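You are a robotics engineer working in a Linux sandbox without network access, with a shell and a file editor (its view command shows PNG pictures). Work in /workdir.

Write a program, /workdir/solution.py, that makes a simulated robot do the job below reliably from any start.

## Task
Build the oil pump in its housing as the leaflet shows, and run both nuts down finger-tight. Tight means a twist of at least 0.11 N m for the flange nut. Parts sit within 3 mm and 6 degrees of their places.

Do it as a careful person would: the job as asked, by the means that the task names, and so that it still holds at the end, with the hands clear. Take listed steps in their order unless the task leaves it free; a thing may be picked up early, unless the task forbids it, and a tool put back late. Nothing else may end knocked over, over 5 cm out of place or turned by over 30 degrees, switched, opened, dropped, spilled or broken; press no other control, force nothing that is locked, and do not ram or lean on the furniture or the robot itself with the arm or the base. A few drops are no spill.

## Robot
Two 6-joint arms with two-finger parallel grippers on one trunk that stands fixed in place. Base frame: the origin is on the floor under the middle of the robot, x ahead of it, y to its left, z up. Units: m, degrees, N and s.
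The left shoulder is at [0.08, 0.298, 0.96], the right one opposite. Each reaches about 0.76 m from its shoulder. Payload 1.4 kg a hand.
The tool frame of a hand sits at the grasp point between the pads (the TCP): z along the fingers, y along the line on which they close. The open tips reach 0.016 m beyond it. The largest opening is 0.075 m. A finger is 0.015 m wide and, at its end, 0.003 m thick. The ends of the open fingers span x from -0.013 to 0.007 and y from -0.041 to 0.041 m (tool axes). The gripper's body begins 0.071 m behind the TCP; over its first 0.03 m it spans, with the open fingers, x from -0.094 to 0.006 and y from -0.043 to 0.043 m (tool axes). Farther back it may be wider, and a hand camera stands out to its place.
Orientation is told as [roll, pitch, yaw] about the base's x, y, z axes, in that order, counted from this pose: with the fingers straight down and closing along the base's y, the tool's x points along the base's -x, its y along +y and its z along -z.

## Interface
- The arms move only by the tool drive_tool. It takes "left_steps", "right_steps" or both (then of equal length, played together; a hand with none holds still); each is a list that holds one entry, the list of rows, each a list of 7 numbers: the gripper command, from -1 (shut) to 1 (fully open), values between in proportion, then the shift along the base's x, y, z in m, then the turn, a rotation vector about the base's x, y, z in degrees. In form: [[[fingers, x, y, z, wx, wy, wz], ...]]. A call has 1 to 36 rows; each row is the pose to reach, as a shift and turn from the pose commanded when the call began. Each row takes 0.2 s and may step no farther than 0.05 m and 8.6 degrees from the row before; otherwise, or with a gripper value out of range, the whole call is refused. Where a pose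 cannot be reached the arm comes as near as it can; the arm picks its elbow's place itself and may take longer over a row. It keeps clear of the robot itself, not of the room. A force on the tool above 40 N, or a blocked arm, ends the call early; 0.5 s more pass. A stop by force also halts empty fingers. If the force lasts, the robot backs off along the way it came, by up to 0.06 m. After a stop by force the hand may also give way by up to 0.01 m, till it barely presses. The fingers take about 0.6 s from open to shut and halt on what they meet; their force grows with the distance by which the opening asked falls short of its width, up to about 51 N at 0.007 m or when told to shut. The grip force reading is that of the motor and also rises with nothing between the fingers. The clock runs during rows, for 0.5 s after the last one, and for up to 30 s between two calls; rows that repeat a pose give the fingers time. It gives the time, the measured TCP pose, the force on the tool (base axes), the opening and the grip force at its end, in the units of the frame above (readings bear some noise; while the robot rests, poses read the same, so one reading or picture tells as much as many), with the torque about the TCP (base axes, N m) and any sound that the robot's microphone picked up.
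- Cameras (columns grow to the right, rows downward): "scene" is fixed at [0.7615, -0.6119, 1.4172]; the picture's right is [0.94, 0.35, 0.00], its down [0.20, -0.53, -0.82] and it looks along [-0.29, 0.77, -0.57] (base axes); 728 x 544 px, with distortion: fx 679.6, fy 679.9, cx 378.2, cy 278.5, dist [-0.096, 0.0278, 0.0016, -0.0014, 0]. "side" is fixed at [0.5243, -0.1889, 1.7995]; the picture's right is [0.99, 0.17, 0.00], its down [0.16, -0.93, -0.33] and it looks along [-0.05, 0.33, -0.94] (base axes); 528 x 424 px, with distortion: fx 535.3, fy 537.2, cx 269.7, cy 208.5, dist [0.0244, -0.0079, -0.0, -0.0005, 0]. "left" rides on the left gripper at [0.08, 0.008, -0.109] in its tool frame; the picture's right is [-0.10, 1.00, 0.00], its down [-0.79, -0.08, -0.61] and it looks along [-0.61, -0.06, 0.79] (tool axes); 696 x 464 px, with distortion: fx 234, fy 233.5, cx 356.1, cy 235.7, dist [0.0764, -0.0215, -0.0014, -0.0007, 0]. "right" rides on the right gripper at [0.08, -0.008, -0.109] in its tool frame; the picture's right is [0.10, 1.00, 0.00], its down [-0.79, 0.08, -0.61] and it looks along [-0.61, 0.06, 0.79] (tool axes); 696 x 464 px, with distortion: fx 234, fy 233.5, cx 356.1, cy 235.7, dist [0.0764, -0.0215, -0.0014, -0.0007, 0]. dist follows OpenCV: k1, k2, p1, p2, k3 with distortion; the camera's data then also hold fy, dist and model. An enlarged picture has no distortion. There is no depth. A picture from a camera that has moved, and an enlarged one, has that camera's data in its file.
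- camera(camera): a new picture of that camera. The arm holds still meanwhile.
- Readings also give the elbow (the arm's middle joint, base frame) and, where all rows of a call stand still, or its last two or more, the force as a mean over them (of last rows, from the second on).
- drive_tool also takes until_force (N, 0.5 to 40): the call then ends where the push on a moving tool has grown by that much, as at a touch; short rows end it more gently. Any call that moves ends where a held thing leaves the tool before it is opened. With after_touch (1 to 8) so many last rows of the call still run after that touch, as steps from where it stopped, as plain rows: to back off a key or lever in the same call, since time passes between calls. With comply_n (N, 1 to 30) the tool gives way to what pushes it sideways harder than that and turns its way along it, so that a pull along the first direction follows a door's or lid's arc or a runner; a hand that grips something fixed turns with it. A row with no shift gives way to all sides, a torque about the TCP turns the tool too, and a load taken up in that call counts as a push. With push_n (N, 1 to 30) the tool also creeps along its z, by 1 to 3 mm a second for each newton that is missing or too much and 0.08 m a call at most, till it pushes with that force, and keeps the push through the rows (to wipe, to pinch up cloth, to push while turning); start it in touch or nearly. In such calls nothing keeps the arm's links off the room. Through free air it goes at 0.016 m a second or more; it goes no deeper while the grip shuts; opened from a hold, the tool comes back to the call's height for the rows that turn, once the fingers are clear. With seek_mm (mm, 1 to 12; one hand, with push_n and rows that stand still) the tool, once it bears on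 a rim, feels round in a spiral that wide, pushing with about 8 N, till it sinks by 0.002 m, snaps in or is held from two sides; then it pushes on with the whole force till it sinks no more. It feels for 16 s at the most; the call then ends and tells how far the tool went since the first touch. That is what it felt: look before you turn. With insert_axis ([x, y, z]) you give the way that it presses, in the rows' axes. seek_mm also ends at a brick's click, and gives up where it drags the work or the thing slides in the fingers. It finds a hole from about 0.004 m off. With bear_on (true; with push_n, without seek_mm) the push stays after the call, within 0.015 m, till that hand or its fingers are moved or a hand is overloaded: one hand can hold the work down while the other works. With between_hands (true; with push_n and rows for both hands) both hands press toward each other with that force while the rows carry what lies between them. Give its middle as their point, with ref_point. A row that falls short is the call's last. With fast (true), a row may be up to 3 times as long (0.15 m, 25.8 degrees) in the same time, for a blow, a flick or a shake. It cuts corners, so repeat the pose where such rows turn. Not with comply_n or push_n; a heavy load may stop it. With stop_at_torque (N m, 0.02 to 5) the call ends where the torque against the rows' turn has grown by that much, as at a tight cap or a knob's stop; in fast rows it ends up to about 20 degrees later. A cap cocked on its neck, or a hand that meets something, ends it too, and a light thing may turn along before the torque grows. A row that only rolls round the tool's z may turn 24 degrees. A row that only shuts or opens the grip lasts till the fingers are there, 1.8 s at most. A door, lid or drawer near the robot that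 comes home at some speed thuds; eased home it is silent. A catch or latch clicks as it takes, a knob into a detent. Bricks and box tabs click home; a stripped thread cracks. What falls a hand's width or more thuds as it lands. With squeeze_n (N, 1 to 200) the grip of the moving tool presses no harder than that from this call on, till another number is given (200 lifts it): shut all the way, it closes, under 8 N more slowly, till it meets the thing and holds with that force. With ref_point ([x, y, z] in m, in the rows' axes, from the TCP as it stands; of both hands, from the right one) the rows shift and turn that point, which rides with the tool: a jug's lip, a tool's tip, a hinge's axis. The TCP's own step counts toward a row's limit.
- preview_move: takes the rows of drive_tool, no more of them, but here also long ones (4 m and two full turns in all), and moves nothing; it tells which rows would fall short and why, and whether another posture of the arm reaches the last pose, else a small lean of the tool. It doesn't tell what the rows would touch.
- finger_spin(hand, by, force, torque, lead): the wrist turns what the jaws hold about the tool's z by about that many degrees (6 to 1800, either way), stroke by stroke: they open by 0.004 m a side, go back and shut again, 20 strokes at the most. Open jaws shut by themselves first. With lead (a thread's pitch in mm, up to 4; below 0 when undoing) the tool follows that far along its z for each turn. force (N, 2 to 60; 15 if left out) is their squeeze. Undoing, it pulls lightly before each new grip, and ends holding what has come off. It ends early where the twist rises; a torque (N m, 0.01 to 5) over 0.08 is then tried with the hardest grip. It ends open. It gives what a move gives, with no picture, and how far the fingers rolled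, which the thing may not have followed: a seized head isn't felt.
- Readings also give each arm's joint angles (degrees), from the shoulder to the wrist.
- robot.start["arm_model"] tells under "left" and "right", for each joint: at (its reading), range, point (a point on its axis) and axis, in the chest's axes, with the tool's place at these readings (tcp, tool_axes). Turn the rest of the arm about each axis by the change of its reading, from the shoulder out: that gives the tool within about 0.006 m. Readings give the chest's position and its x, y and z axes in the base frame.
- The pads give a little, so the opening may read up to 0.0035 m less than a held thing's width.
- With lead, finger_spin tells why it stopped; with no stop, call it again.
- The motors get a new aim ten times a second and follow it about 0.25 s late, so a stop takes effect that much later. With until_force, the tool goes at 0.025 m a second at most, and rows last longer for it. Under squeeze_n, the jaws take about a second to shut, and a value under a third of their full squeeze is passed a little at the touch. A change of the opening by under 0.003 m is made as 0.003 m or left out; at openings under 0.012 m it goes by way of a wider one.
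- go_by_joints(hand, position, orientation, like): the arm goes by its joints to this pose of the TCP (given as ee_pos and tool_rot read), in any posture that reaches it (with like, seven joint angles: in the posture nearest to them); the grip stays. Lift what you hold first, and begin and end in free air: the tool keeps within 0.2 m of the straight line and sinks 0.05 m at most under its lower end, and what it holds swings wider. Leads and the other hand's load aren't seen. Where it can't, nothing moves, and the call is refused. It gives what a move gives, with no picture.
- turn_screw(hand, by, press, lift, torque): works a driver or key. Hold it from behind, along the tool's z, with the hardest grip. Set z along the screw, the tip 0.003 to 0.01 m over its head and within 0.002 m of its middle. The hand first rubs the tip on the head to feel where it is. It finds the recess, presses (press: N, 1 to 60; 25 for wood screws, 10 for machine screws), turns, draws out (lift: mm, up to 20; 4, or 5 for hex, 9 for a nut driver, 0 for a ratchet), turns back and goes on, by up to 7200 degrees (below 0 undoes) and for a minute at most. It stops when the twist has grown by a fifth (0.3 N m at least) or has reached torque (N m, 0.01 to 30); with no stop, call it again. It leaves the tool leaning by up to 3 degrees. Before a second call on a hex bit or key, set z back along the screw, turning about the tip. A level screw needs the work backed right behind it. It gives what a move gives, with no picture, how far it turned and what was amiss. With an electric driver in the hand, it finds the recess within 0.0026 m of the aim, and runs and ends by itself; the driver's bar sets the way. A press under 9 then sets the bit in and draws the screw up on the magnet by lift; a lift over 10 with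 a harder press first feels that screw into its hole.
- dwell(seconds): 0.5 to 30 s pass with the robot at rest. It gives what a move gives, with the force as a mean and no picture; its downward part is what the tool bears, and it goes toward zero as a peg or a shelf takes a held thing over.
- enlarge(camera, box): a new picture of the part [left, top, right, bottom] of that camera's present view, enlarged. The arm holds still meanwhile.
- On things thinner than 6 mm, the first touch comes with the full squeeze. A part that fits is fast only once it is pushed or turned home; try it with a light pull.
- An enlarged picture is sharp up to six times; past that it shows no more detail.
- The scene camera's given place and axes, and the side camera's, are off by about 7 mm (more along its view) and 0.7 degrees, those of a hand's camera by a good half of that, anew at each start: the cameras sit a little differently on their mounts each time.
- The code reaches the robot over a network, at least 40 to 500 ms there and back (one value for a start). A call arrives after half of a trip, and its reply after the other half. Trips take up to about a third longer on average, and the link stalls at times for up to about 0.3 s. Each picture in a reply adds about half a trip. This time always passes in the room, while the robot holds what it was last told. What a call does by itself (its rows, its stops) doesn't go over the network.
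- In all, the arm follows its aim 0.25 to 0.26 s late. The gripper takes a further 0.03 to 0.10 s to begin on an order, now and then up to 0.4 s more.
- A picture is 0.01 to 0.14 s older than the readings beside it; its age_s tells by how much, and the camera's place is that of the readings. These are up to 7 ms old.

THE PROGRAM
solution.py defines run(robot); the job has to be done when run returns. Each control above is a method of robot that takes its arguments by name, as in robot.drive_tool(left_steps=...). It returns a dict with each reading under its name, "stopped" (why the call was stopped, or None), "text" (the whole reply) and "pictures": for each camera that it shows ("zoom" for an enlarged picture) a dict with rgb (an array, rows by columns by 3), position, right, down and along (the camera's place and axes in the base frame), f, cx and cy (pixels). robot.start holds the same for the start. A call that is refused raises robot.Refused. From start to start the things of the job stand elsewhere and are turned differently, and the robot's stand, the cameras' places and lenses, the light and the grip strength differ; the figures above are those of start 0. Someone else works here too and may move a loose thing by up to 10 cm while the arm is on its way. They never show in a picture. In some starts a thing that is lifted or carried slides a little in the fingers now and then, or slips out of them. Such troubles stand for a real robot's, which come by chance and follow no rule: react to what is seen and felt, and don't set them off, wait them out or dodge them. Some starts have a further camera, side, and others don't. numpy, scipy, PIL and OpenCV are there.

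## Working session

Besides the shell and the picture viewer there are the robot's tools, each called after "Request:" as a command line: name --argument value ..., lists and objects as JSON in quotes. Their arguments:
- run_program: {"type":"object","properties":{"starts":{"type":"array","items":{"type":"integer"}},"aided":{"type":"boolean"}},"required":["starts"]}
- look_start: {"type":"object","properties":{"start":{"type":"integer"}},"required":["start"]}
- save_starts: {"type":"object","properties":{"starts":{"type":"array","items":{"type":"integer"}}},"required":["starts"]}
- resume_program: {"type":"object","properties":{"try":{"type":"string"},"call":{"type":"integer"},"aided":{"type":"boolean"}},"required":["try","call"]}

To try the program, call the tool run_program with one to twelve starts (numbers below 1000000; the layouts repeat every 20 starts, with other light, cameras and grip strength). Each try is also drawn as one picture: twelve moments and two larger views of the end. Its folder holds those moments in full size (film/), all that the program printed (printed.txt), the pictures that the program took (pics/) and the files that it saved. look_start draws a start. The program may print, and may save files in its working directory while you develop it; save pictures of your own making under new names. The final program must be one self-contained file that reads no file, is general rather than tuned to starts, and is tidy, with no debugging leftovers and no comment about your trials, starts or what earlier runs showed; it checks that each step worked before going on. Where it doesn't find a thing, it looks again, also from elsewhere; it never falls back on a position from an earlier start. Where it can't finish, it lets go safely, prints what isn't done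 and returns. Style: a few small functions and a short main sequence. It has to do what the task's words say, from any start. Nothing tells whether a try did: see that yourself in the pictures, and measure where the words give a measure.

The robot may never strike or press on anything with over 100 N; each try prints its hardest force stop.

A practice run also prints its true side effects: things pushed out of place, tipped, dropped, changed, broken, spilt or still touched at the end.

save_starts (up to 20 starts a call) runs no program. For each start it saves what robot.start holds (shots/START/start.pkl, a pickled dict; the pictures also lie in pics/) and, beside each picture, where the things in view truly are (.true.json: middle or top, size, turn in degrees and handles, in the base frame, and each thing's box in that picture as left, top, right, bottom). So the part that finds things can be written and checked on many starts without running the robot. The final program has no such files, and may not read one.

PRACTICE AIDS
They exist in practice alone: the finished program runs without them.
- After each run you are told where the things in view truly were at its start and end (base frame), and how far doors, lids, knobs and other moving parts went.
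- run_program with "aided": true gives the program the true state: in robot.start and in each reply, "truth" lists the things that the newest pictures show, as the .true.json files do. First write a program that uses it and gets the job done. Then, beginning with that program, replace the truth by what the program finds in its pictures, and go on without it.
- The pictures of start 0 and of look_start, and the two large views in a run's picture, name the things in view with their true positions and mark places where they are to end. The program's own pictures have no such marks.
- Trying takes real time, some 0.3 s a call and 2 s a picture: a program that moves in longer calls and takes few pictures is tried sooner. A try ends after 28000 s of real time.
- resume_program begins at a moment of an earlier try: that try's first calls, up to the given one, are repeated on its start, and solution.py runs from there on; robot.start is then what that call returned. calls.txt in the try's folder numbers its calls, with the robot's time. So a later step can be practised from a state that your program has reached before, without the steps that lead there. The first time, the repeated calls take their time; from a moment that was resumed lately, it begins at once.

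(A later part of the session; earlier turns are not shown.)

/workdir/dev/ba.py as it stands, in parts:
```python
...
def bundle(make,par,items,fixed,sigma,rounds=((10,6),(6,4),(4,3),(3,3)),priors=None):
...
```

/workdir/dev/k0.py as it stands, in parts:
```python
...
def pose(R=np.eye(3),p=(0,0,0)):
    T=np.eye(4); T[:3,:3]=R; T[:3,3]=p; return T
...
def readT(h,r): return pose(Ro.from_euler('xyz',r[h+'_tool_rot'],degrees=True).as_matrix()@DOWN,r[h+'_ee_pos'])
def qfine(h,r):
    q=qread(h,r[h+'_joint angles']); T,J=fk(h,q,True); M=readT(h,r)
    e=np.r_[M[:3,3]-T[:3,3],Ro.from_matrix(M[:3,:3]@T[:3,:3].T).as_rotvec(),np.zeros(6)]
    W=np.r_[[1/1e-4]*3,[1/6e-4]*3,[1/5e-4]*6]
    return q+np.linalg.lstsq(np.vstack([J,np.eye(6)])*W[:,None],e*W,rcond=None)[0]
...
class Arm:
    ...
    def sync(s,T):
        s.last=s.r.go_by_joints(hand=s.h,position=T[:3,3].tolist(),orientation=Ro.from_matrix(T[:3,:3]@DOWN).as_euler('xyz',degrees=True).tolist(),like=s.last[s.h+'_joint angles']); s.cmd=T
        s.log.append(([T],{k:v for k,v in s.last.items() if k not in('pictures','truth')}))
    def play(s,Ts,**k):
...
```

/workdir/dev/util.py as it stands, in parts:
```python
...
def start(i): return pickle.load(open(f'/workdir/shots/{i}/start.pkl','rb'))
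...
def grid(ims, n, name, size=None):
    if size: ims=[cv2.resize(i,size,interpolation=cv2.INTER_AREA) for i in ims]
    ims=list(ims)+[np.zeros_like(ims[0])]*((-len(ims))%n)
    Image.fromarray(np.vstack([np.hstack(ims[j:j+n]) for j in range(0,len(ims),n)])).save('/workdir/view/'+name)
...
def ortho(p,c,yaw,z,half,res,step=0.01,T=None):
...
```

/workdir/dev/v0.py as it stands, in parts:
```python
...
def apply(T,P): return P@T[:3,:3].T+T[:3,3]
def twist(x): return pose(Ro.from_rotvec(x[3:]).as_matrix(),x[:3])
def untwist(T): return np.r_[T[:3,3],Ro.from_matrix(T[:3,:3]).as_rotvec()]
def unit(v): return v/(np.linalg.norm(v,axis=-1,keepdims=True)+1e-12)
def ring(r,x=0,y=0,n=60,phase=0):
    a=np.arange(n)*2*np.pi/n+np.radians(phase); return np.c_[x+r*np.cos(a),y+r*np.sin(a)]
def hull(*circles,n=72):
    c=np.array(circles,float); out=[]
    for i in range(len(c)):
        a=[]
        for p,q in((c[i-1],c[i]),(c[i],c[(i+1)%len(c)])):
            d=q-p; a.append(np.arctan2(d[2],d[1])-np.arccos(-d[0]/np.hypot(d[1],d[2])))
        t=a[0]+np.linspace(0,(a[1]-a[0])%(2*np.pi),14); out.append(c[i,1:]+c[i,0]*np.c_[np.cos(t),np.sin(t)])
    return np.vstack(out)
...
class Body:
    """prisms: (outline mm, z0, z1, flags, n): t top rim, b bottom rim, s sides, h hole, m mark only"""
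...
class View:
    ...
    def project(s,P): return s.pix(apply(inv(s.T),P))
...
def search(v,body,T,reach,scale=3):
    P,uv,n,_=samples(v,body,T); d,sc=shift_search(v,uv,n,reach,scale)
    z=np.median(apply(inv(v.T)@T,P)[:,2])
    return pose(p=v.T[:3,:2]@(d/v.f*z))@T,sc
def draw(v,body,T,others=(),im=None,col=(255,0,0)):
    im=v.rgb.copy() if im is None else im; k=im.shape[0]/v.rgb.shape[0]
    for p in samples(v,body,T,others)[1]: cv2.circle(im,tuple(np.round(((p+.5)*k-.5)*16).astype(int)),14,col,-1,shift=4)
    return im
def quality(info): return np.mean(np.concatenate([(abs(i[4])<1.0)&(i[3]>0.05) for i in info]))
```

Request:
run_program --starts '[7,17]' --aided true

```text
start 7: the program ran to its end; ended at 307 s after 200 calls; force stops 0; side effects: none; picture: runs/007_start7/film.png
truly, at the start (base frame, m): outer rotor middle [0.465, 0.148, 0.75], turned 137.0 degrees; inner rotor middle [0.411, 0.329, 0.774], turned -112.0 degrees; relief plunger middle [0.406, 0.261, 0.75], turned 122.0 degrees; relief spring middle [0.567, 0.286, 0.751], turned 136.0 degrees; pump cover middle [0.471, -0.137, 0.752], turned -109.0 degrees; flange nut middle [0.623, -0.198, 0.745], turned -93.0 degrees; flange nut middle [0.578, -0.194, 0.745], turned 106.0 degrees; panel cover middle [0.49, -0.42, 0.768], turned -90.0 degrees; pump relay middle [0.63, -0.446, 0.764], turned -90.0 degrees; horn relay middle [0.63, -0.498, 0.764], turned -90.0 degrees; fan relay middle [0.63, -0.394, 0.764], turned -90.0 degrees; fan relay middle [0.63, -0.342, 0.764], turned -90.0 degrees
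truly, at the end (base frame, m): outer rotor middle [0.465, 0.148, 0.75], turned 137.0 degrees; inner rotor middle [0.411, 0.329, 0.774], turned -112.0 degrees; relief plunger middle [0.406, 0.261, 0.75], turned 122.0 degrees; relief spring middle [0.567, 0.286, 0.751], turned 136.0 degrees; pump cover middle [0.471, -0.137, 0.752], turned -109.0 degrees; flange nut middle [0.623, -0.198, 0.745], turned -93.0 degrees; flange nut middle [0.578, -0.194, 0.745], turned 106.0 degrees; panel cover middle [0.49, -0.42, 0.768], turned -90.0 degrees; horn relay middle [0.63, -0.498, 0.764], turned -90.0 degrees; pump relay middle [0.63, -0.446, 0.764], turned -90.0 degrees; fan relay middle [0.63, -0.394, 0.764], turned -90.0 degrees; fan relay middle [0.63, -0.342, 0.764], turned -90.0 degrees

start 17: the program ran to its end; ended at 315 s after 200 calls; force stops 0; side effects: none; picture: runs/007_start17/film.png
truly, at the start (base frame, m): outer rotor middle [0.419, -0.032, 0.75], turned -31.0 degrees; inner rotor middle [0.46, -0.173, 0.774], turned 154.0 degrees; relief plunger middle [0.486, 0.24, 0.75], turned 77.0 degrees; relief spring middle [0.571, 0.207, 0.751], turned 99.0 degrees; pump cover middle [0.568, -0.162, 0.752], turned -157.0 degrees; flange nut middle [0.435, -0.269, 0.745], turned 152.0 degrees; flange nut middle [0.344, -0.271, 0.745], turned 173.0 degrees; panel cover middle [0.49, -0.47, 0.768], turned -90.0 degrees; pump relay middle [0.63, -0.496, 0.764], turned -90.0 degrees; fan relay middle [0.63, -0.444, 0.764], turned -90.0 degrees; horn relay middle [0.63, -0.548, 0.764], turned -90.0 degrees; fan relay middle [0.63, -0.392, 0.764], turned -90.0 degrees
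truly, at the end (base frame, m): outer rotor middle [0.419, -0.032, 0.75], turned -31.0 degrees; inner rotor middle [0.46, -0.173, 0.774], turned 154.0 degrees; relief plunger middle [0.486, 0.24, 0.75], turned 77.0 degrees; relief spring middle [0.571, 0.207, 0.751], turned 99.0 degrees; pump cover middle [0.568, -0.162, 0.752], turned -157.0 degrees; flange nut middle [0.435, -0.269, 0.745], turned 152.0 degrees; flange nut middle [0.344, -0.271, 0.745], turned 173.0 degrees; panel cover middle [0.49, -0.47, 0.768], turned -90.0 degrees; fan relay middle [0.63, -0.444, 0.764], turned -90.0 degrees; pump relay middle [0.63, -0.496, 0.764], turned -90.0 degrees; fan relay middle [0.63, -0.392, 0.764], turned -90.0 degrees; horn relay middle [0.63, -0.548, 0.764], turned -90.0 degrees
```

```bash
cd /workdir/dev && cat > v1.py <<'EOF'
from util import *
out=pickle.load(open(f'../runs/007_start7/data.pkl','rb'))
g=lambda im:(255*(im/255)**0.5).astype(np.uint8)
z=[g(o[2]['rgb']) for o in out if o[1]=='fingers']; y=[g(o[2]['rgb'][::-1,::-1]) for o in out if o[1]=='hand' and o[0]=='right']
grid([z[0],z[3],z[4]]+y,3,'a.png',(620,413))
EOF
python3 v1.py
```

```text
(no output)
```

View /workdir/view/a.png

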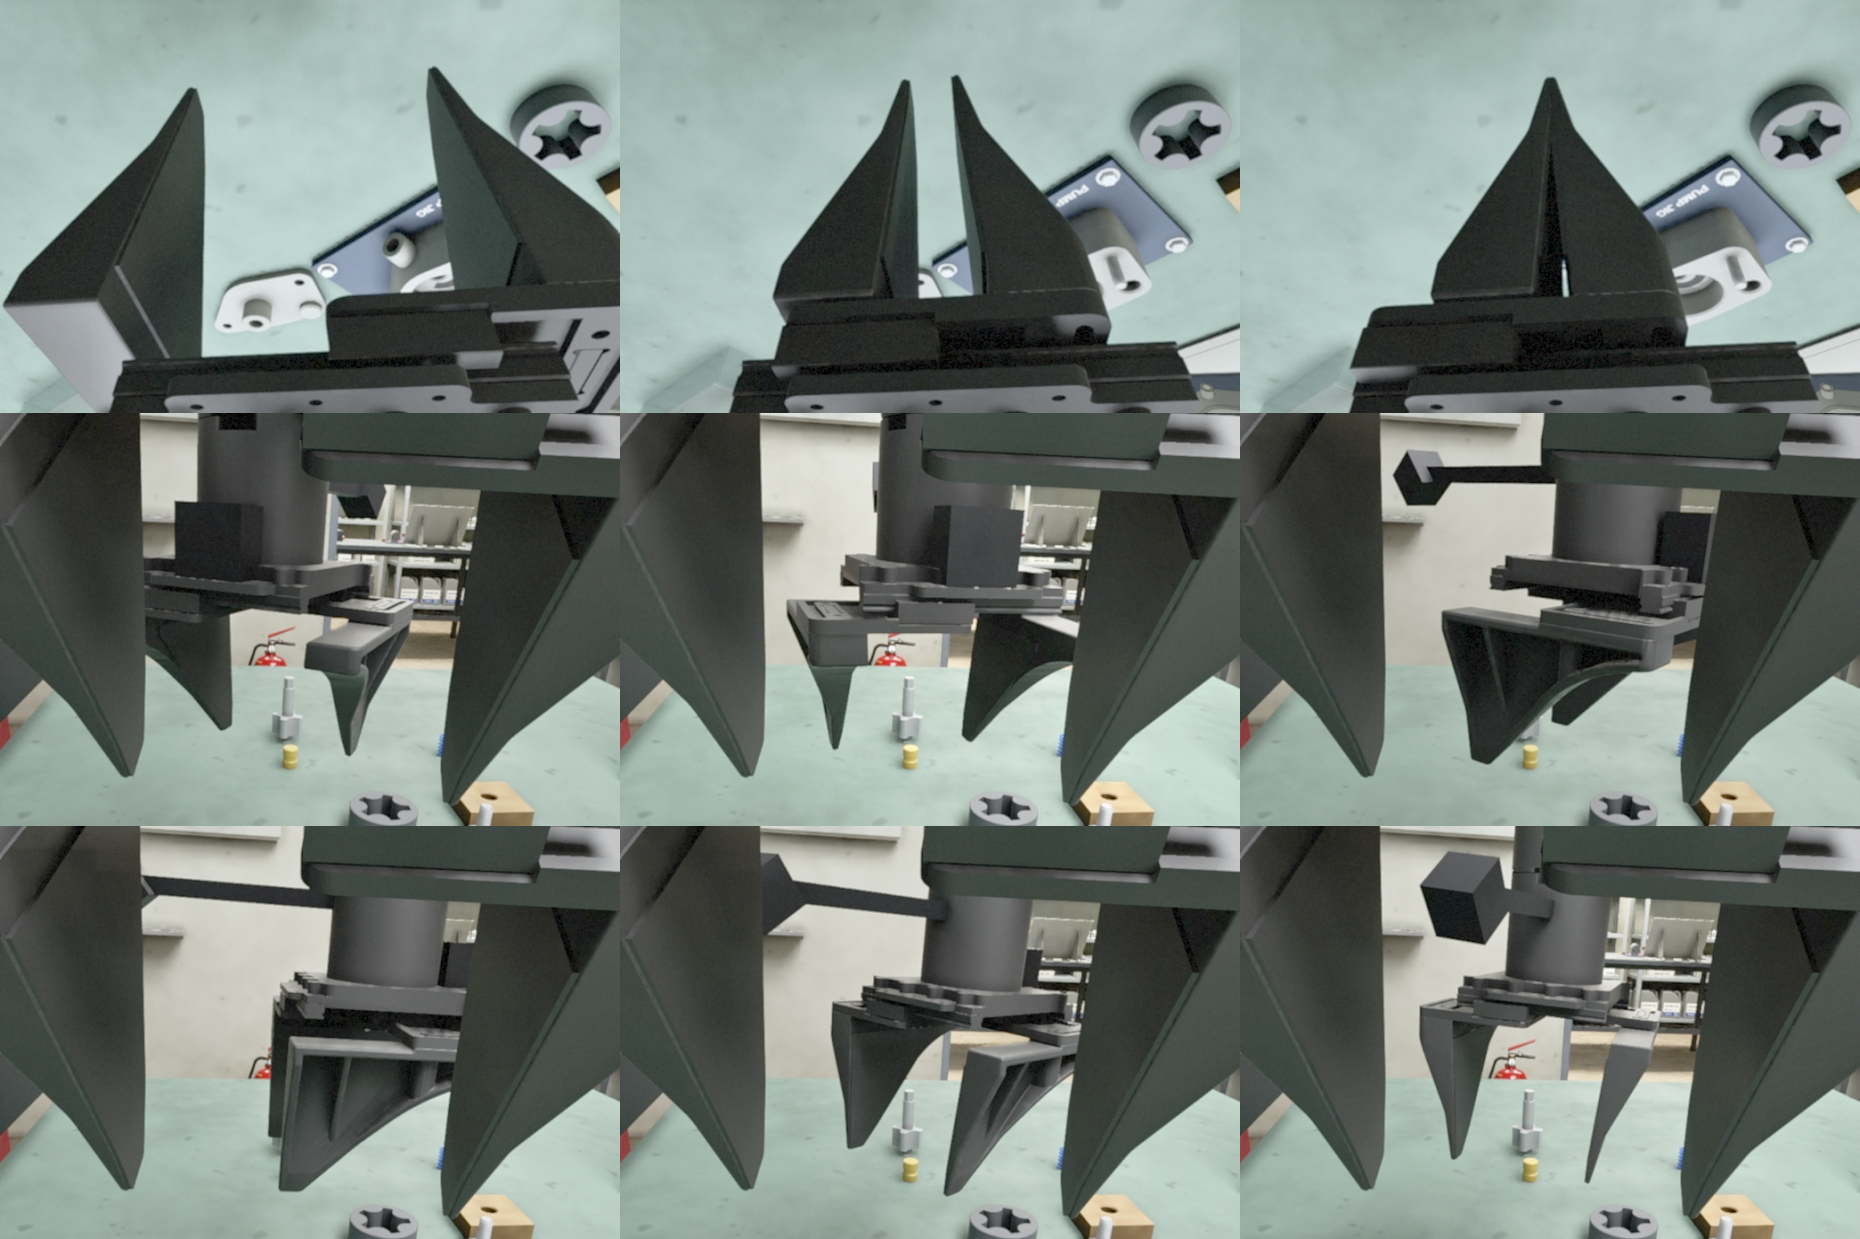

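```bash
cd /workdir/dev && cat > v1.py <<'EOF'
from util import *; from k0 import *
out=pickle.load(open(f'../runs/007_start17/data.pkl','rb'))
g=lambda im:(255*(im/255)**0.5).astype(np.uint8)
H=[o for o in out if o[1]=='hand']; F=[o for o in out if o[1]=='fingers']
XZ=pose(np.array([[1,0,0],[0,0,1],[0,-1,0.]])); YZ=pose(np.array([[0,0,-1],[1,0,0],[0,-1,0.]]))
ims=[]
for o in (H[4],H[6]): ims.append(g(ortho(o[2],(-0.04,0.04),0,-0.0375,0.07,0.00022,T=readT('left',o[3][0][1])@XZ)))
o=H[10]; ims.append(g(ortho(o[2],(0,0.04),0,-0.005,0.07,0.00022,T=readT('left',o[3][0][1])@YZ)))
for o,y in ((F[0],-0.0375),(F[5],0.0375)): ims.append(g(ortho(o[2],(-0.04,0.04),0,y,0.07,0.00022,T=readT(o[0],o[3][1])@XZ)))
o=F[0]; ims.append(g(ortho(o[2],(0,0.04),0,-0.005,0.07,0.00022,T=readT(o[0],o[3][1])@YZ)))
print([o[3][1][o[0]+'_gripper_width'] for o in F])
grid(ims,3,'a.png')
EOF
python3 v1.py
```

```text
[0.0749, 0.049, 0.0259, 0.013, 0.0, 0.0749, 0.049, 0.0259, 0.013, 0.0]
```

View /workdir/view/a.png

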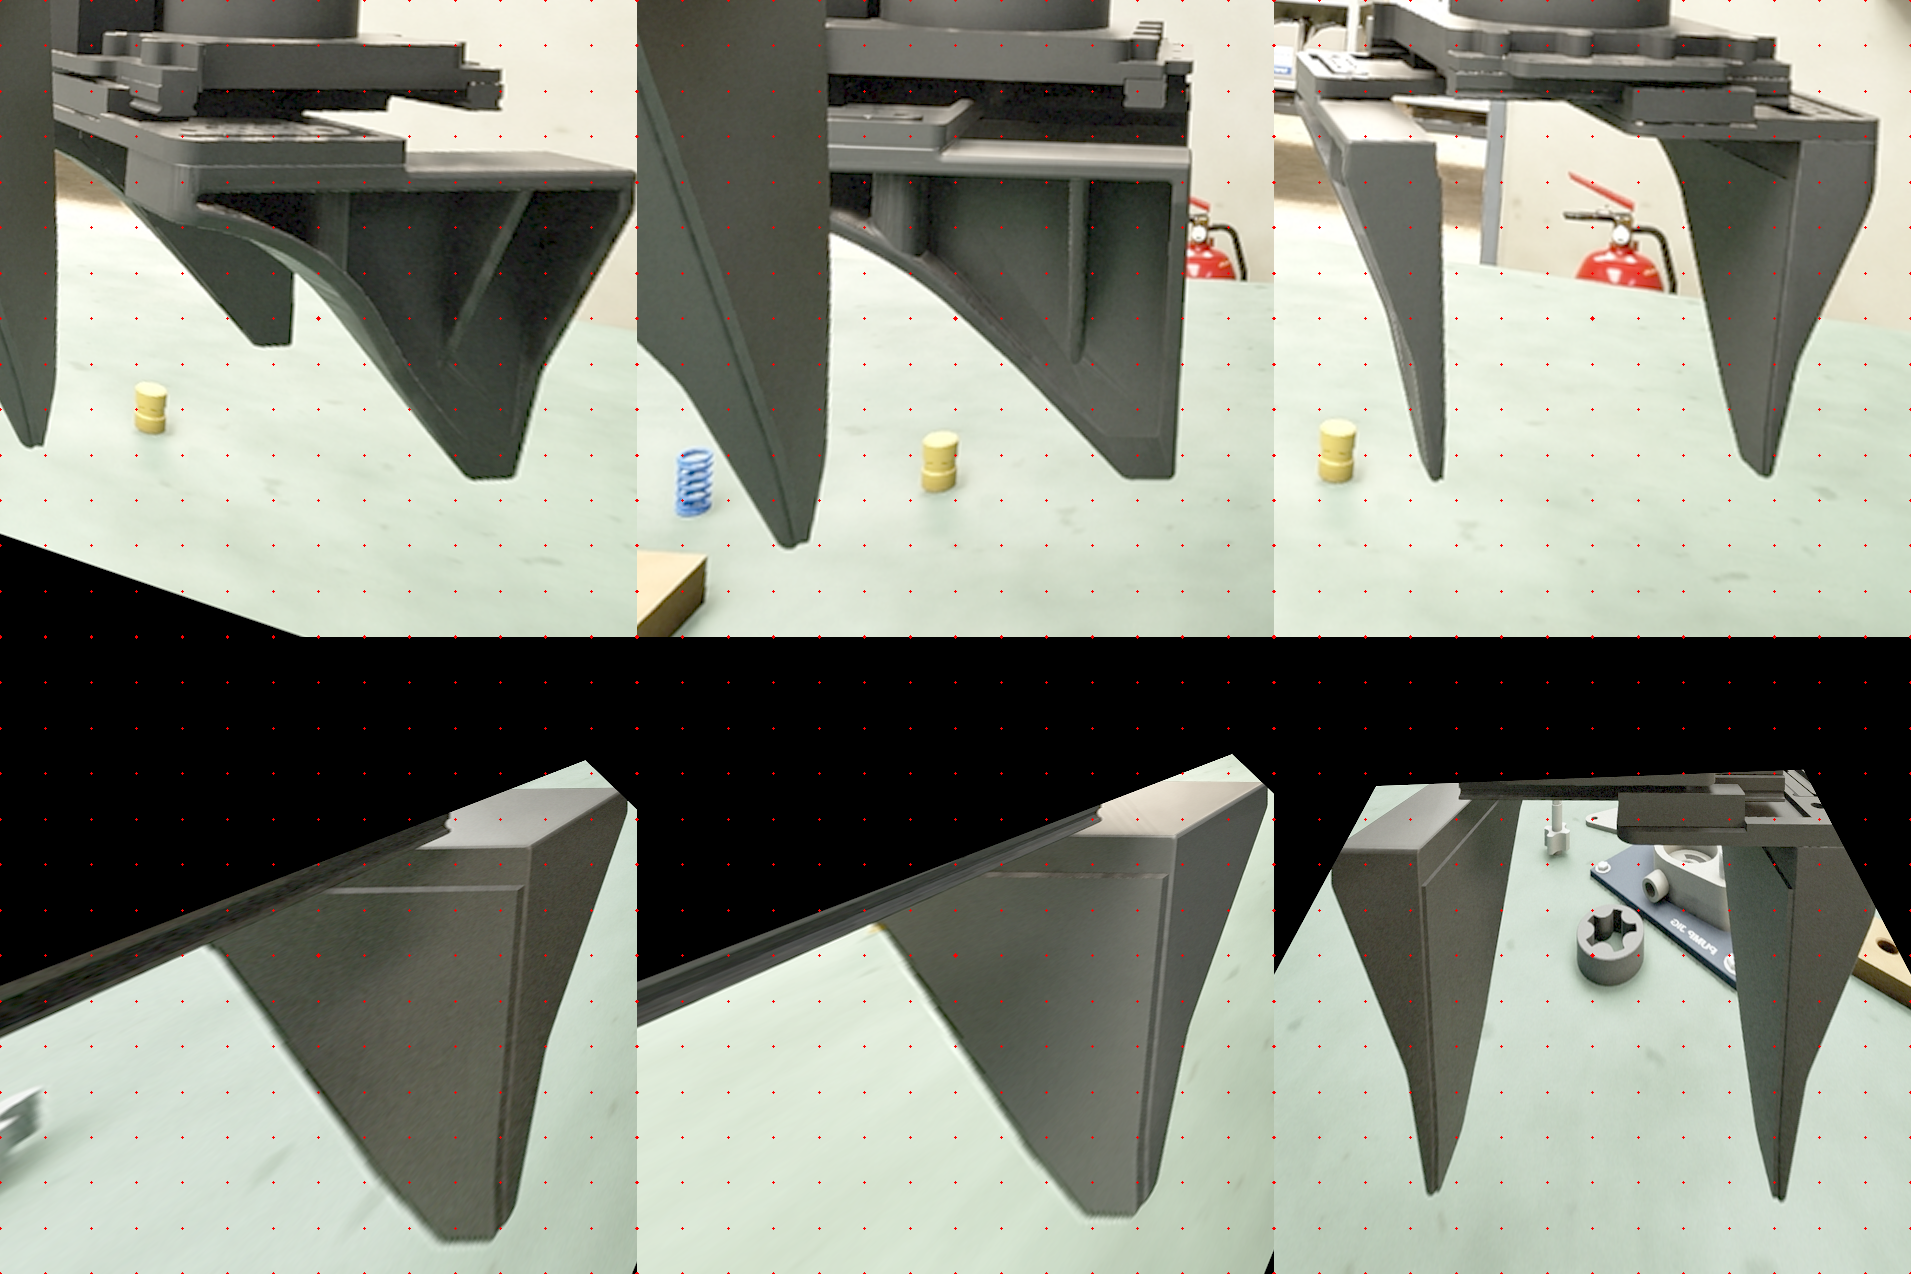

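```bash
cd /workdir/dev && cat > v1.py <<'EOF'
from util import *; from k0 import *
out=pickle.load(open(f'../runs/007_start17/data.pkl','rb'))+pickle.load(open(f'../runs/007_start7/data.pkl','rb'))
g=lambda im:(255*(im/255)**0.7).astype(np.uint8)
ims=[]
for n in('outer rotor','inner rotor','relief plunger','relief spring','pump cover','flange nut'):
    L=sorted([o for o in out if o[1]==n],key=lambda o:o[2]['position'][2])
    for o in L[:1]:
        c=np.array(o[4]['centre']); d=c-o[2]['position']; d/=np.linalg.norm(d); x=np.cross(d,[0,0,1]); x/=np.linalg.norm(x)
        hs=max(o[4]['size'])*0.5+0.016
        ims.append(cv2.resize(g(ortho(o[2],(0,0),0,0,hs,hs/300,0,T=pose(np.c_[x,np.cross(x,d),-d],c))),(560,560)))
grid(ims,3,'a.png')
EOF
python3 v1.py
```

```text
(no output)
```

View /workdir/view/a.png

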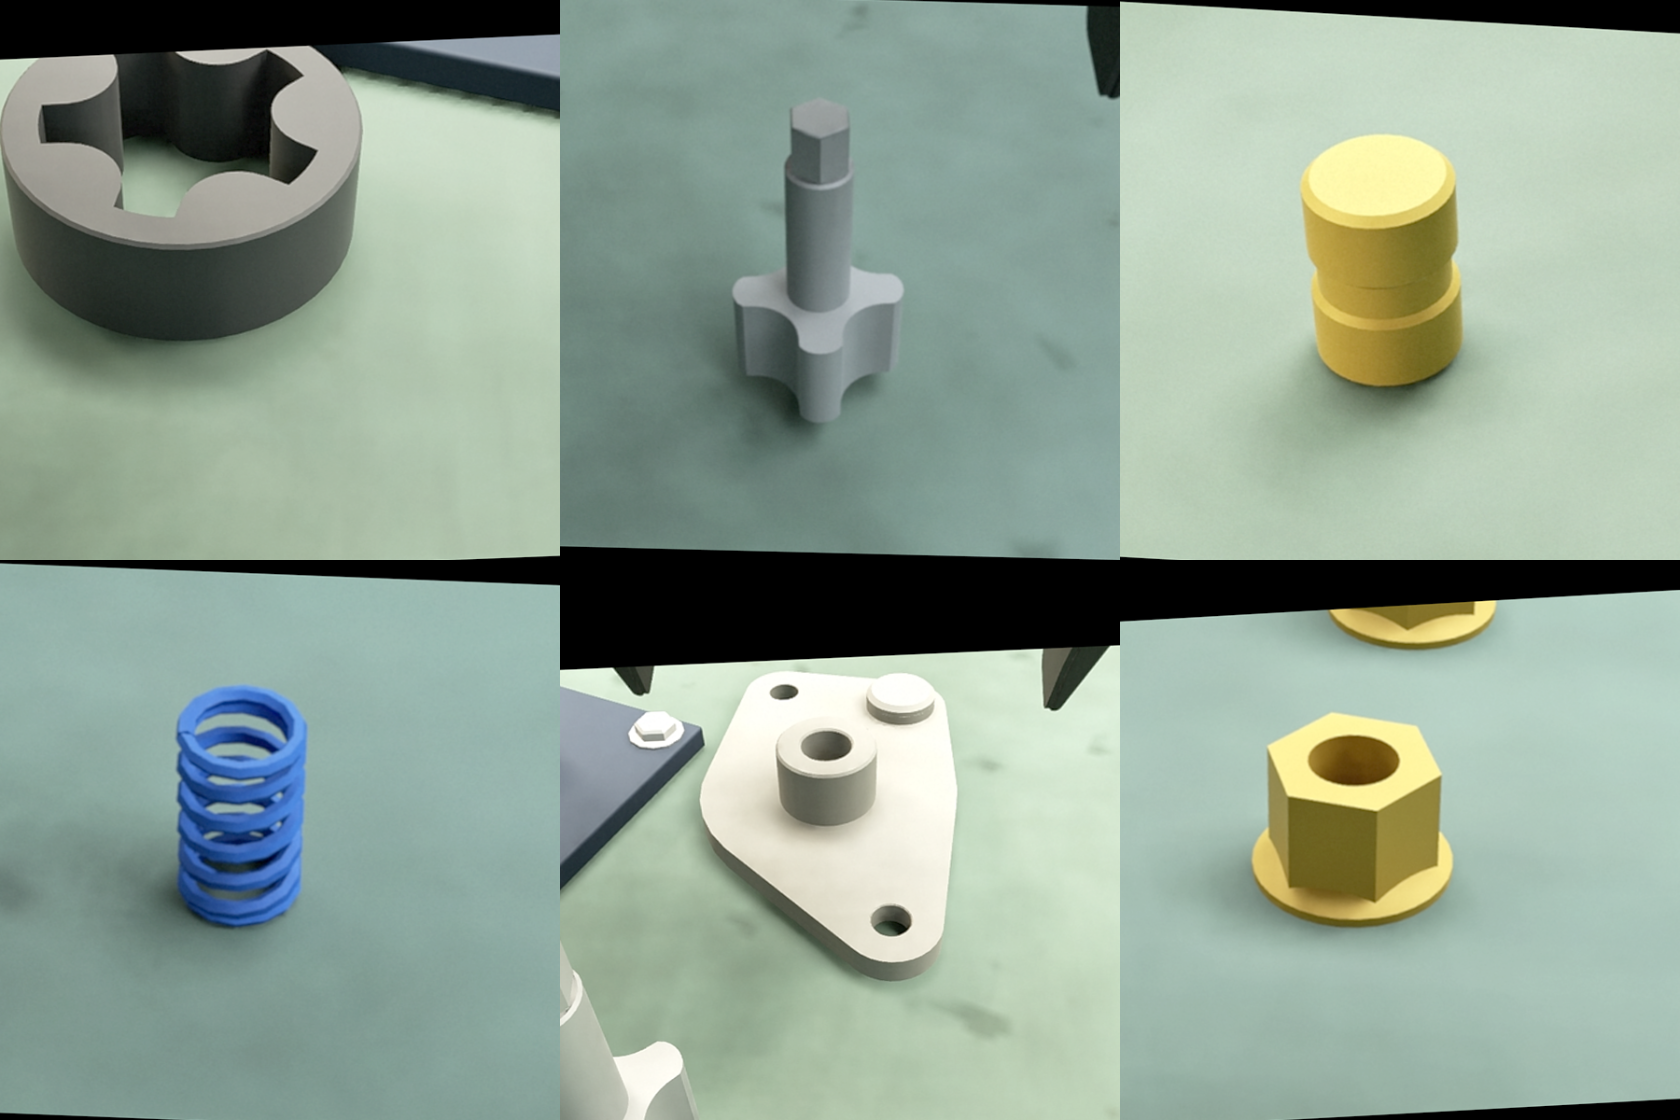

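```bash
cd /workdir/dev && cat > ba3.py <<'EOF'
from ba import *
def carve(centres,r,limit,n=240):
    d=ring(1,n=n); b=d@centres.T; disc=b*b-(centres**2).sum(1)+r*r
    return d*np.minimum(np.where((disc>0)&(b>0),b-np.sqrt(abs(disc)),99).min(1),limit)[:,None]
def outer(p,vox=True):
    globals().update(p)
    return Body([(ring(R),cb,H-c,'tbs',70),(ring(R-c),H-c,H,'t',70),(carve(ring(Rp,n=5,phase=36),rp,root),0,H,'htb',110)],vox=vox)
def inner(p,vox=True):
    globals().update(p); t=np.linspace(0,2*np.pi,720)
    return Body([(carve(np.c_[Rp*np.cos(t)+e*np.cos(5*t),Rp*np.sin(t)+e*np.sin(5*t)],rp,20),z0,z1,'tbs',80),(ring(sr),z1,z2,'ts',24),(ring(hr,n=6),z2,z3,'ts',24),(ring(st),sb,z0,'bs',24)],vox=vox)
def plunger(p,vox=True):
    globals().update(p)
    return Body([(ring(R),cb,z0,'tbs',40),(ring(R),z1,H-c,'tbs',40),(ring(rt),0,H,'t',40)],vox=vox,cell=0.25)
def spring(p,vox=True):
    globals().update(p)
    return Body([(ring(R),z0,H,'tbs',40)],vox=vox,cell=0.25)
def cover(p,vox=True):
    globals().update(p)
    return Body([(hull((R,0,0),(sr,sx,sy),(R,0,0),(rr,-40,20),(sr,-sx,-sy)),0,H,'tbs',130),(ring(br,ex),H,bz-c,'tbs',36),(ring(br-c,ex),H,bz,'t',36),(ring(cr,-40,20),H,cz,'tbs',24),(ring(hr,ex),0,bz,'ht',24),(ring(sh,sx,sy),0,H,'ht',18),(ring(sh,-sx,-sy),0,H,'ht',18)],vox=vox)
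def nut(p,vox=True):
    globals().update(p)
    return Body([(ring(R),0,z0,'tb',40),(ring(hr,n=6,phase=ph),2.5,H,'ts',48),(ring(br),0,H,'ht',24)],vox=vox,cell=0.25)
M={'outer rotor':(outer,dict(R=26,cb=.8,c=.6,H=20,Rp=21.5,rp=8.7,root=20.2),['H']),
 'inner rotor':(inner,dict(Rp=21.5,e=3.5,rp=9,z0=8,z1=28,sr=6,z2=57,hr=5.5,z3=67.5,st=6,sb=1),['z3']),
 'relief plunger':(plunger,dict(R=6.9,cb=1,z0=7.5,z1=12.5,H=20,c=.8,rt=6.1),['H']),
 'relief spring':(spring,dict(R=6.4,z0=.3,H=21.7),['H']),
 'pump cover':(cover,dict(R=35,sr=12,sx=47,sy=17,rr=14,H=7,br=13,ex=3.5,bz=24,c=1,cr=10,cz=11,hr=6.4,sh=4.6),['bz','sx']),
 'flange nut':(nut,dict(R=8.5,z0=1,hr=7.5,ph=30,H=11,br=3.7),['H'])}
View.smooth=lambda s,sg: cv2.GaussianBlur(s.rgb.astype(np.float32),(0,0),sg)
_,meta,Ts,_=pickle.load(open('jig_ba2.pkl','rb'))
fixed=[]
for st_ in(7,27,11):
    out=pickle.load(open(f'../runs/005_start{st_}/data.pkl','rb'))[0]
    corr={out[k][0]:pose(rot(2,-np.pi/2),(0.52,0.02,0.74))@inv(T) for (s,k),T in zip(meta,Ts) if s==st_ and out[k][0] in('scene','side')}
    for o in out:
        if o[0] in corr and o[1] in M: v=View(o[2]); v.T=corr[o[0]]@v.T; fixed.append((o[1],v,o[3]))
hand=[(o[1],View(o[2]),o[4]) for s in(7,17) for o in pickle.load(open(f'../runs/007_start{s}/data.pkl','rb')) if o[1] in M]
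ims=[]
for name,(make,par,fx) in M.items():
    B=make(par); items=[]
    for n,v,t in fixed+hand:
        if n!=name: continue
        T0=pose(rot(2,np.radians(t['yaw'])),(*t['centre'][:2],0.74)); best=None
        for s in(0.88,0.94,1,1.06,1.12) if v.T[2,3]<1.2 else (1,):
            T=pose(T0[:3,:3],v.T[:3,3]+(T0[:3,3]-v.T[:3,3])*s)
            T,_=search(v,B,T,200 if v.T[2,3]<1.2 else 20,4)
            try: T,info,_=fit([v],B,T,[.02]*3+[.05]*3,(14,10,6,4)); q=quality(info)
            except Exception: continue
            if best is None or q>best[0]: best=(q,T)
        if best: items.append([v,best[1]])
    print(name); Q=bundle(make,par,items,fx,[.02]*3+[.05]*3,((10,8),(8,8),(8,6),(6,4),(4,3),(3,3))); print(Q)
    nf=sum(n==name for n,_,_ in fixed)
    sc=[(it[0].T[2,3]-0.74-0.01)/(it[0].T[2,3]-it[1][2,3]-0.01) for it in items[:nf]]; print('scale',np.round(sc,3).tolist())
    print('offset',[np.round(1e3*(t['centre']-it[1][:3,3]),1)[:2].tolist() for it,t in zip(items,[t for n,_,t in fixed if n==name])][:6])
    k=nf+np.argmax(Q[nf:]); ims.append(draw(items[k][0],make(par),items[k][1])[::-1,::-1])
grid(ims,3,'a.png',(620,413))
EOF
time python3 ba3.py
```

```text
outer rotor
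q 0.7 0.57 maxstep 0.77
q 0.73 0.61 maxstep 0.27
q 0.84 0.73 maxstep 0.4
q 0.85 0.74 maxstep 0.08
q 0.85 0.75 maxstep 0.07
q 0.86 0.74 maxstep 0.02
{'R': 26.36, 'cb': 0.8, 'c': 0.49, 'H': 20.0, 'Rp': 21.44, 'rp': 8.32, 'root': 20.66}
{'0b': 0.9, '0s': 0.86, '0t': 0.78, '1t': 0.66, '2b': 0.66, '2t': 0.99}
[0.87 0.78 0.9  0.79 0.77 0.87 0.8  0.74 0.75 0.84 0.89 0.91 0.86 0.95 0.95 0.87 0.91 0.94]
scale [0.987, 0.99, 0.989, 0.988, 0.987, 0.988]
offset [[9.9, -1.6], [-2.7, -1.8], [-2.8, -8.4], [1.8, -2.1], [-3.1, -3.3], [5.5, 6.9]]
inner rotor
q 0.74 0.62 maxstep 0.45
q 0.85 0.73 maxstep 0.27
q 0.9 0.79 maxstep 0.35
q 0.9 0.78 maxstep 0.14
q 0.89 0.79 maxstep 0.1
q 0.89 0.77 maxstep 0.03
{'Rp': 20.9, 'e': 3.42, 'rp': 8.37, 'z0': 7.65, 'z1': 27.34, 'sr': 5.92, 'z2': 57.05, 'hr': 5.4, 'z3': 67.5, 'st': 6.09, 'sb': 1.66}
{'0b': 0.89, '0s': 0.69, '0t': 0.99, '1s': 0.91, '1t': 0.79, '2s': 0.65, '2t': 0.81, '3b': 0.87}
[0.95 0.91 0.92 0.85 0.85 0.84 0.87 0.88 0.93 0.77 0.9  0.87 0.9  0.92 0.9  0.88 0.91 0.93]
scale [1.003, 1.006, 1.005, 1.007, 1.003, 1.002]
offset [[-1.5, 0.9], [2.0, 1.7], [1.5, 3.4], [-0.1, 0.8], [1.3, 1.1], [-0.4, -0.9]]
relief plunger
q 0.82 0.53 maxstep 0.21
q 0.83 0.51 maxstep 0.16
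q 0.87 0.68 maxstep 0.25
q 0.87 0.73 maxstep 0.15
q 0.86 0.69 maxstep 0.05
q 0.87 0.68 maxstep 0.02
{'R': 6.91, 'cb': 0.81, 'z0': 7.49, 'z1': 12.43, 'H': 20.0, 'c': 0.86, 'rt': 6.14}
{'0b': 0.96, '0s': 0.99, '0t': 0.91, '1b': 0.54, '1s': 0.92, '1t': 0.92, '2t': 0.78}
[0.93 0.73 0.88 0.68 0.8  0.82 0.9  0.92 0.9  0.89 0.85 0.86 0.92 0.9  0.91 0.9  0.88 0.91]
scale [1.008, 1.009, 1.01, 1.0, 1.01, 1.009]
offset [[-6.3, 1.1], [1.9, 1.5], [1.7, 7.5], [0.2, -0.4], [3.4, 3.9], [-2.4, -3.2]]
relief spring
q 0.8 0.66 maxstep 0.74
q 0.73 0.49 maxstep 0.57
q 0.8 0.64 maxstep 0.58
q 0.77 0.6 maxstep 0.08
q 0.82 0.66 maxstep 0.06
q 0.82 0.66 maxstep 0.01
{'R': 6.29, 'z0': 1.05, 'H': 21.7}
{'0b': 0.73, '0s': 0.74, '0t': 0.75}
[0.82 0.99 0.91 0.85 0.92 0.91 0.66 0.83 0.8  0.82 0.79 0.87 0.67 0.79 0.79 0.73 0.85 0.8 ]
scale [0.957, 0.98, 1.001, 0.962, 0.981, 0.979]
offset [[29.8, -10.9], [-6.9, -6.4], [-0.1, -0.2], [0.1, -10.6], [-3.9, 0.2], [9.8, 17.7]]
pump cover
q 0.71 0.66 maxstep 0.52
q 0.79 0.74 maxstep 0.26
q 0.87 0.79 maxstep 0.09
q 0.88 0.81 maxstep 0.06
q 0.88 0.8 maxstep 0.05
q 0.88 0.8 maxstep 0.03
{'R': 35.01, 'sr': 12.05, 'sx': 47.0, 'sy': 17.02, 'rr': 14.04, 'H': 7.08, 'br': 12.93, 'ex': 3.45, 'bz': 24.0, 'c': 0.49, 'cr': 10.53, 'cz': 11.62, 'hr': 6.58, 'sh': 4.67}
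{'0b': 0.82, '0s': 0.72, '0t': 0.99, '1b': 0.67, '1s': 0.73, '1t': 0.53, '2t': 0.58, '3b': 0.96, '3s': 0.57, '3t': 0.78, '4t': 0.88, '5t': 0.98, '6t': 0.9}
[0.89 0.9  0.94 0.86 0.92 0.91 0.9  0.85 0.8  0.85 0.87 0.81 0.88 0.91 0.87 0.84 0.89 0.89]
scale [0.996, 0.999, 0.997, 0.999, 0.998, 0.997]
offset [[2.6, 0.0], [-0.6, -0.4], [-1.4, -1.7], [-0.1, -0.6], [-0.6, -0.2], [0.7, 2.0]]
flange nut
q 0.95 0.85 maxstep 0.12
q 0.95 0.88 maxstep 0.02
q 0.96 0.91 maxstep 0.03
q 0.96 0.89 maxstep 0.01
q 0.96 0.88 maxstep 0.01
q 0.96 0.89 maxstep 0.0
{'R': 8.6, 'z0': 0.87, 'hr': 7.53, 'ph': 30.06, 'H': 11.0, 'br': 3.8}
{'0b': 0.8, '0t': 0.97, '1s': 0.9, '1t': 0.99, '2t': 1.0}
[0.94 0.91 0.99 0.95 0.95 0.94 0.91 0.94 0.91 0.96 0.96 0.91 0.98 0.98 0.99 0.99 0.97 0.98 0.96 0.98 0.99 0.98 0.97 0.98 0.91 1.   0.89 0.91 0.98 0.97 0.98 0.99 1.   0.98 0.94 0.99]
scale [1.001, 0.999, 0.996, 0.996, 1.001, 1.001, 0.999, 0.998, 1.001, 1.001, 1.0, 1.0]
offset [[0.5, -0.3], [1.1, -0.7], [-1.6, 0.4], [-1.6, -0.2], [0.6, 0.3], [0.3, 0.6]]
real	0m38.485s
user	0m37.824s
sys	0m0.816s
```

View /workdir/view/a.png

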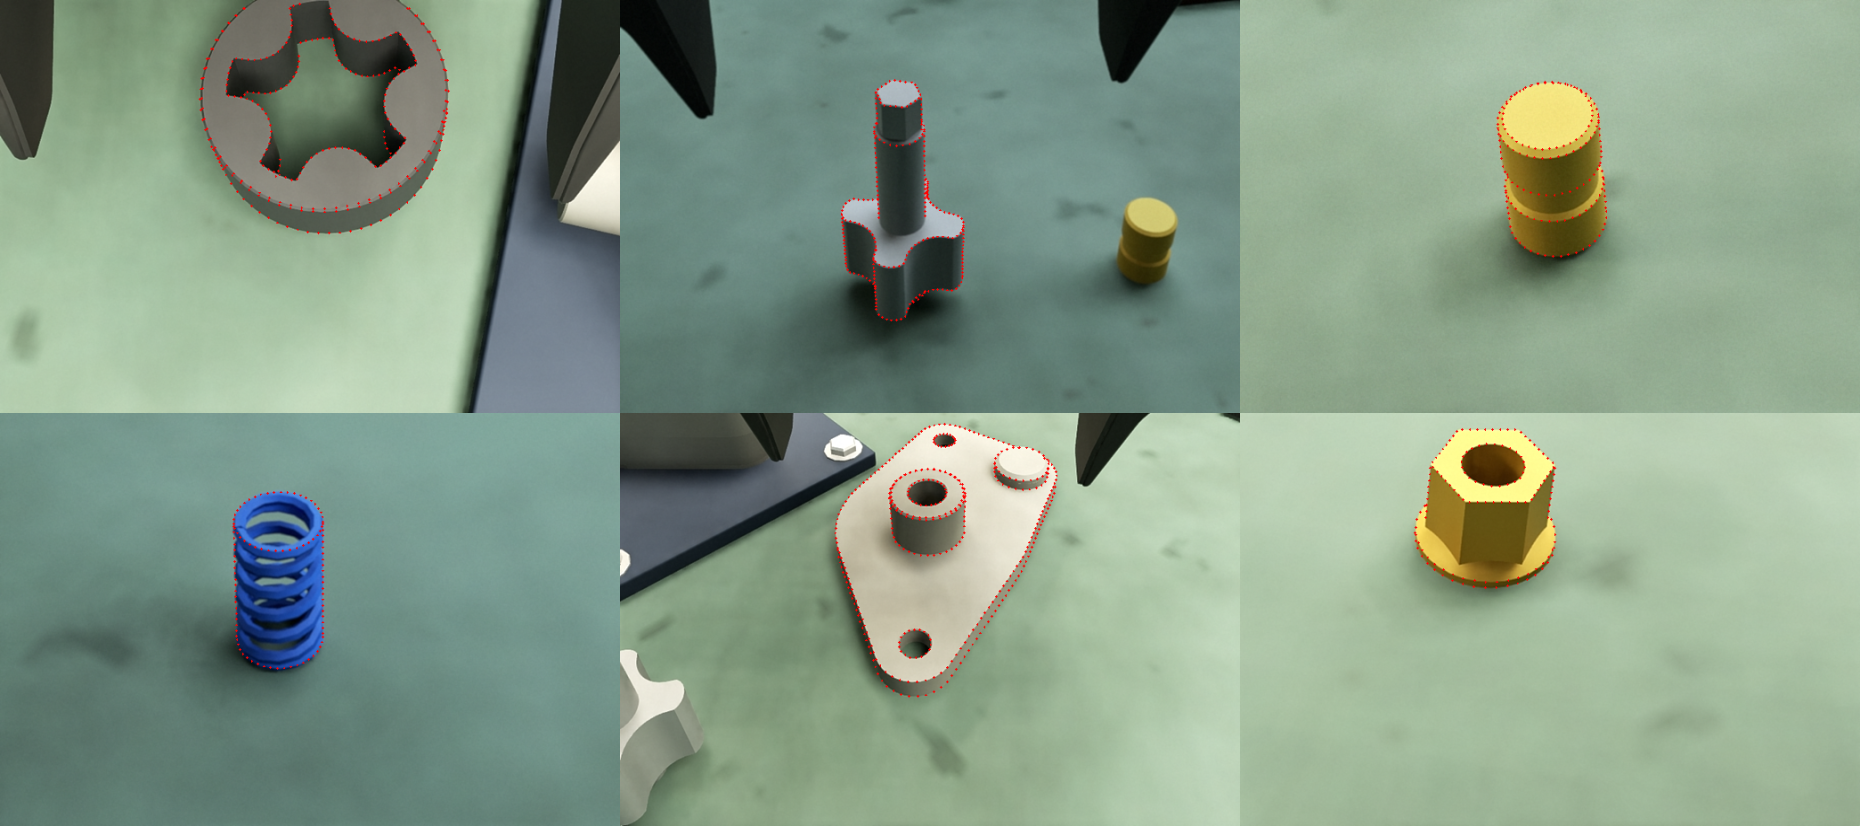

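```bash
cd /workdir/dev && cat > ba4.py <<'EOF'
from ba import *; from k0 import *
from scipy.optimize import least_squares
par=dict(f0=3.5,fs=0.045,t0=1.8,t1=3.6,d1=8,t2=6,d2=25,t3=18,d3=62,b0=-6.5,bs=0.93,y0=0,ys=0.025,yx=0.0)
def lines(p,w):
    globals().update(p); P=[];T=[]
    fo=lambda d,t:np.array([f0+fs*d,w/2+t,16-d]); bi=lambda d:np.array([b0-bs*d,w/2+y0+ys*d,16-d]); fi=lambda d:np.array([f0-1+fs*d,w/2+y0+(ys+yx)*d,16-d])
    for s in(1,-1):
        for a,b,n in((fo(0,t0),fo(d1,t1),6),(fo(d1,t1),fo(d2,t2),10),(fo(d2,t2),fo(d3,t3),22),(bi(0),bi(38),24),(fo(0,0.5),fo(0,1.3),3)):
            u=(np.arange(n)+.5)/n; P.append((a+u[:,None]*(b-a))*[1,s,1]); T.append(np.tile(unit(b-a)*[1,s,1],(n,1)))
    return np.vstack(P)/1e3,np.vstack(T)
class Hand:
    def __init__(s,w): s.P,s.T=lines(par,w*1e3)
    def edges(s,eye): return s.P,s.T,np.ones(len(s.P),bool)
    def hides(s,P,eye): return np.zeros(len(P),bool)
groups=[]
for st in(7,17):
    out=pickle.load(open(f'../runs/007_start{st}/data.pkl','rb'))
    for h in('left','right'):
        G=[]
        for o in out:
            if o[1]=='fingers' and o[0]==h and o[3][1][h+'_gripper_width']>0.01:
                v=View(o[2]); v.T=inv(fk(h,qfine(h,o[3][1])))@v.T; G.append((v,o[3][1][h+'_gripper_width']))
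        groups.append(G)
for i in range(40):
    s=start(i)
    for h in('left','right'):
        v=View(s['pictures'][h]); v.T=inv(fk(h,qfine(h,s)))@v.T; groups.append([(v,s[h+'_gripper_width'])])
View.smooth=lambda s,sg: cv2.GaussianBlur(s.rgb.astype(np.float32),(0,0),sg)
S=np.array([.004]*3+[.006]*3); Ts=[]
for G in groups:
    v,w=G[0]; best=None
    for d in(-.009,-.0045,0,.0045,.009):
        T,_=search(v,Hand(w),pose(p=v.T[:3,2]*d),30*v.f[0]/234,2); T,info,_=fit([v],Hand(w),T,S,(8,6,4,3),prior=np.eye(4)); q=np.mean(info[0][3])
        if best is None or q>best[0]: best=(q,T)
    Ts.append(best[1])
names=[k for k in par if k not in('fs','d3','yx','bs')]
for reach in(8,6,4,3,3):
    obs=[]
    for G,T in zip(groups,Ts):
        obs.append([(v,w,fit([v],Hand(w),T,S,(reach,3),prior=np.eye(4))[1][0]) for v,w in G])
    A=np.eye(len(names))*.1;b=np.zeros(len(names)); back=[]
    for O,T in zip(obs,Ts):
        def res(p,T): return np.r_[np.concatenate([((v.project(apply(T,lines(p,w*1e3)[0][i[0]]))-i[1])*i[2]).sum(1)*np.sqrt(i[3]) for v,w,i in O]),untwist(T)/S]
        r=res(par,T); Jp=np.stack([(res({**par,k:par[k]+1e-3},T)-r)/1e-3 for k in names],1); Jt=np.stack([(res(par,T@twist(e*1e-6))-r)/1e-6 for e in np.eye(6)],1)
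        K=np.linalg.pinv(Jt); N=np.eye(len(r))-Jt@K; A+=Jp.T@N@Jp; b-=Jp.T@N@r; back.append((K,r,Jp))
    d=np.linalg.solve(A,b)
    for k,x in zip(names,d): par[k]+=x
    Ts=[T@twist(-K@(r+Jp@d)) for T,(K,r,Jp) in zip(Ts,back)]
    print({k:round(float(x),3) for k,x in par.items()})
X=np.array([untwist(T) for T in Ts])*1e3; print(X[:4],X[[4+14,4+15,4+34,4+35]],X.mean(0),X.std(0),abs(X).max(0))
print(np.array([np.mean([i[3].mean() for _,_,i in O]) for O in obs]))
grid([draw(groups[g][k][0],Hand(groups[g][k][1]),Ts[g]) for g,k in((0,0),(0,3),(3,0),(3,2))],2,'a.png')
EOF
time python3 ba4.py
```

```text
{'f0': 5.489, 'fs': 0.045, 't0': 2.657, 't1': 3.95, 'd1': 6.225, 't2': 6.949, 'd2': 27.037, 't3': 19.045, 'd3': 62.0, 'b0': -3.096, 'bs': 0.93, 'y0': -0.155, 'ys': 0.037, 'yx': 0.0}
{'f0': 5.424, 'fs': 0.045, 't0': 2.968, 't1': 3.964, 'd1': 5.221, 't2': 7.312, 'd2': 28.215, 't3': 19.517, 'd3': 62.0, 'b0': -2.949, 'bs': 0.93, 'y0': -0.221, 'ys': 0.042, 'yx': 0.0}
{'f0': 5.305, 'fs': 0.045, 't0': 3.111, 't1': 3.924, 'd1': 4.404, 't2': 7.448, 'd2': 28.529, 't3': 19.737, 'd3': 62.0, 'b0': -2.785, 'bs': 0.93, 'y0': -0.294, 'ys': 0.044, 'yx': 0.0}
{'f0': 5.255, 'fs': 0.045, 't0': 3.175, 't1': 3.885, 'd1': 3.889, 't2': 7.495, 'd2': 28.609, 't3': 19.831, 'd3': 62.0, 'b0': -2.658, 'bs': 0.93, 'y0': -0.349, 'ys': 0.046, 'yx': 0.0}
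{'f0': 5.233, 'fs': 0.045, 't0': 3.206, 't1': 3.844, 'd1': 3.478, 't2': 7.516, 'd2': 28.634, 't3': 19.875, 'd3': 62.0, 'b0': -2.585, 'bs': 0.93, 'y0': -0.384, 'ys': 0.047, 'yx': 0.0}
[[-3.77  3.25  5.73 -2.46 -1.3  -3.34]
 [ 3.16 -0.85 -2.86 -2.61  0.83 -3.75]
 [-3.19  2.74  1.33  4.62  2.01 -7.38]
 [-5.37 -1.08  0.74 -2.49 -5.02 -8.64]] [[-3.51  3.23  4.52 -1.01  0.27 -0.48]
 [ 3.4  -0.79 -3.51 -1.02  3.82  0.14]
 [-3.1   2.89  0.5   5.08  3.26 -2.57]
 [-4.9  -0.97  0.25 -0.47 -1.08 -0.83]] [-0.   -0.63 -0.05  0.7   1.75 -0.21] [3.49 2.37 3.74 3.07 2.5  2.1 ] [ 9.16  7.69 10.57  7.51  7.59  8.64]
[0.66 0.7  0.65 0.63 0.78 0.4  0.81 0.67 0.87 0.8  0.86 0.77 0.84 0.88 0.8  0.81 0.87 0.85 0.85 0.8  0.83 0.79 0.77 0.78 0.82 0.81 0.81 0.74 0.83 0.78 0.77 0.85 0.83 0.79 0.81 0.81 0.82 0.8  0.81
 0.85 0.84 0.74 0.85 0.77 0.82 0.71 0.71 0.86 0.79 0.85 0.83 0.87 0.81 0.81 0.89 0.78 0.87 0.76 0.84 0.8  0.78 0.83 0.74 0.8  0.89 0.85 0.86 0.82 0.82 0.75 0.82 0.82 0.71 0.8  0.8  0.81 0.87 0.73
 0.77 0.83 0.82 0.8  0.79 0.81]
real	0m42.047s
user	0m34.876s
sys	0m8.109s
```

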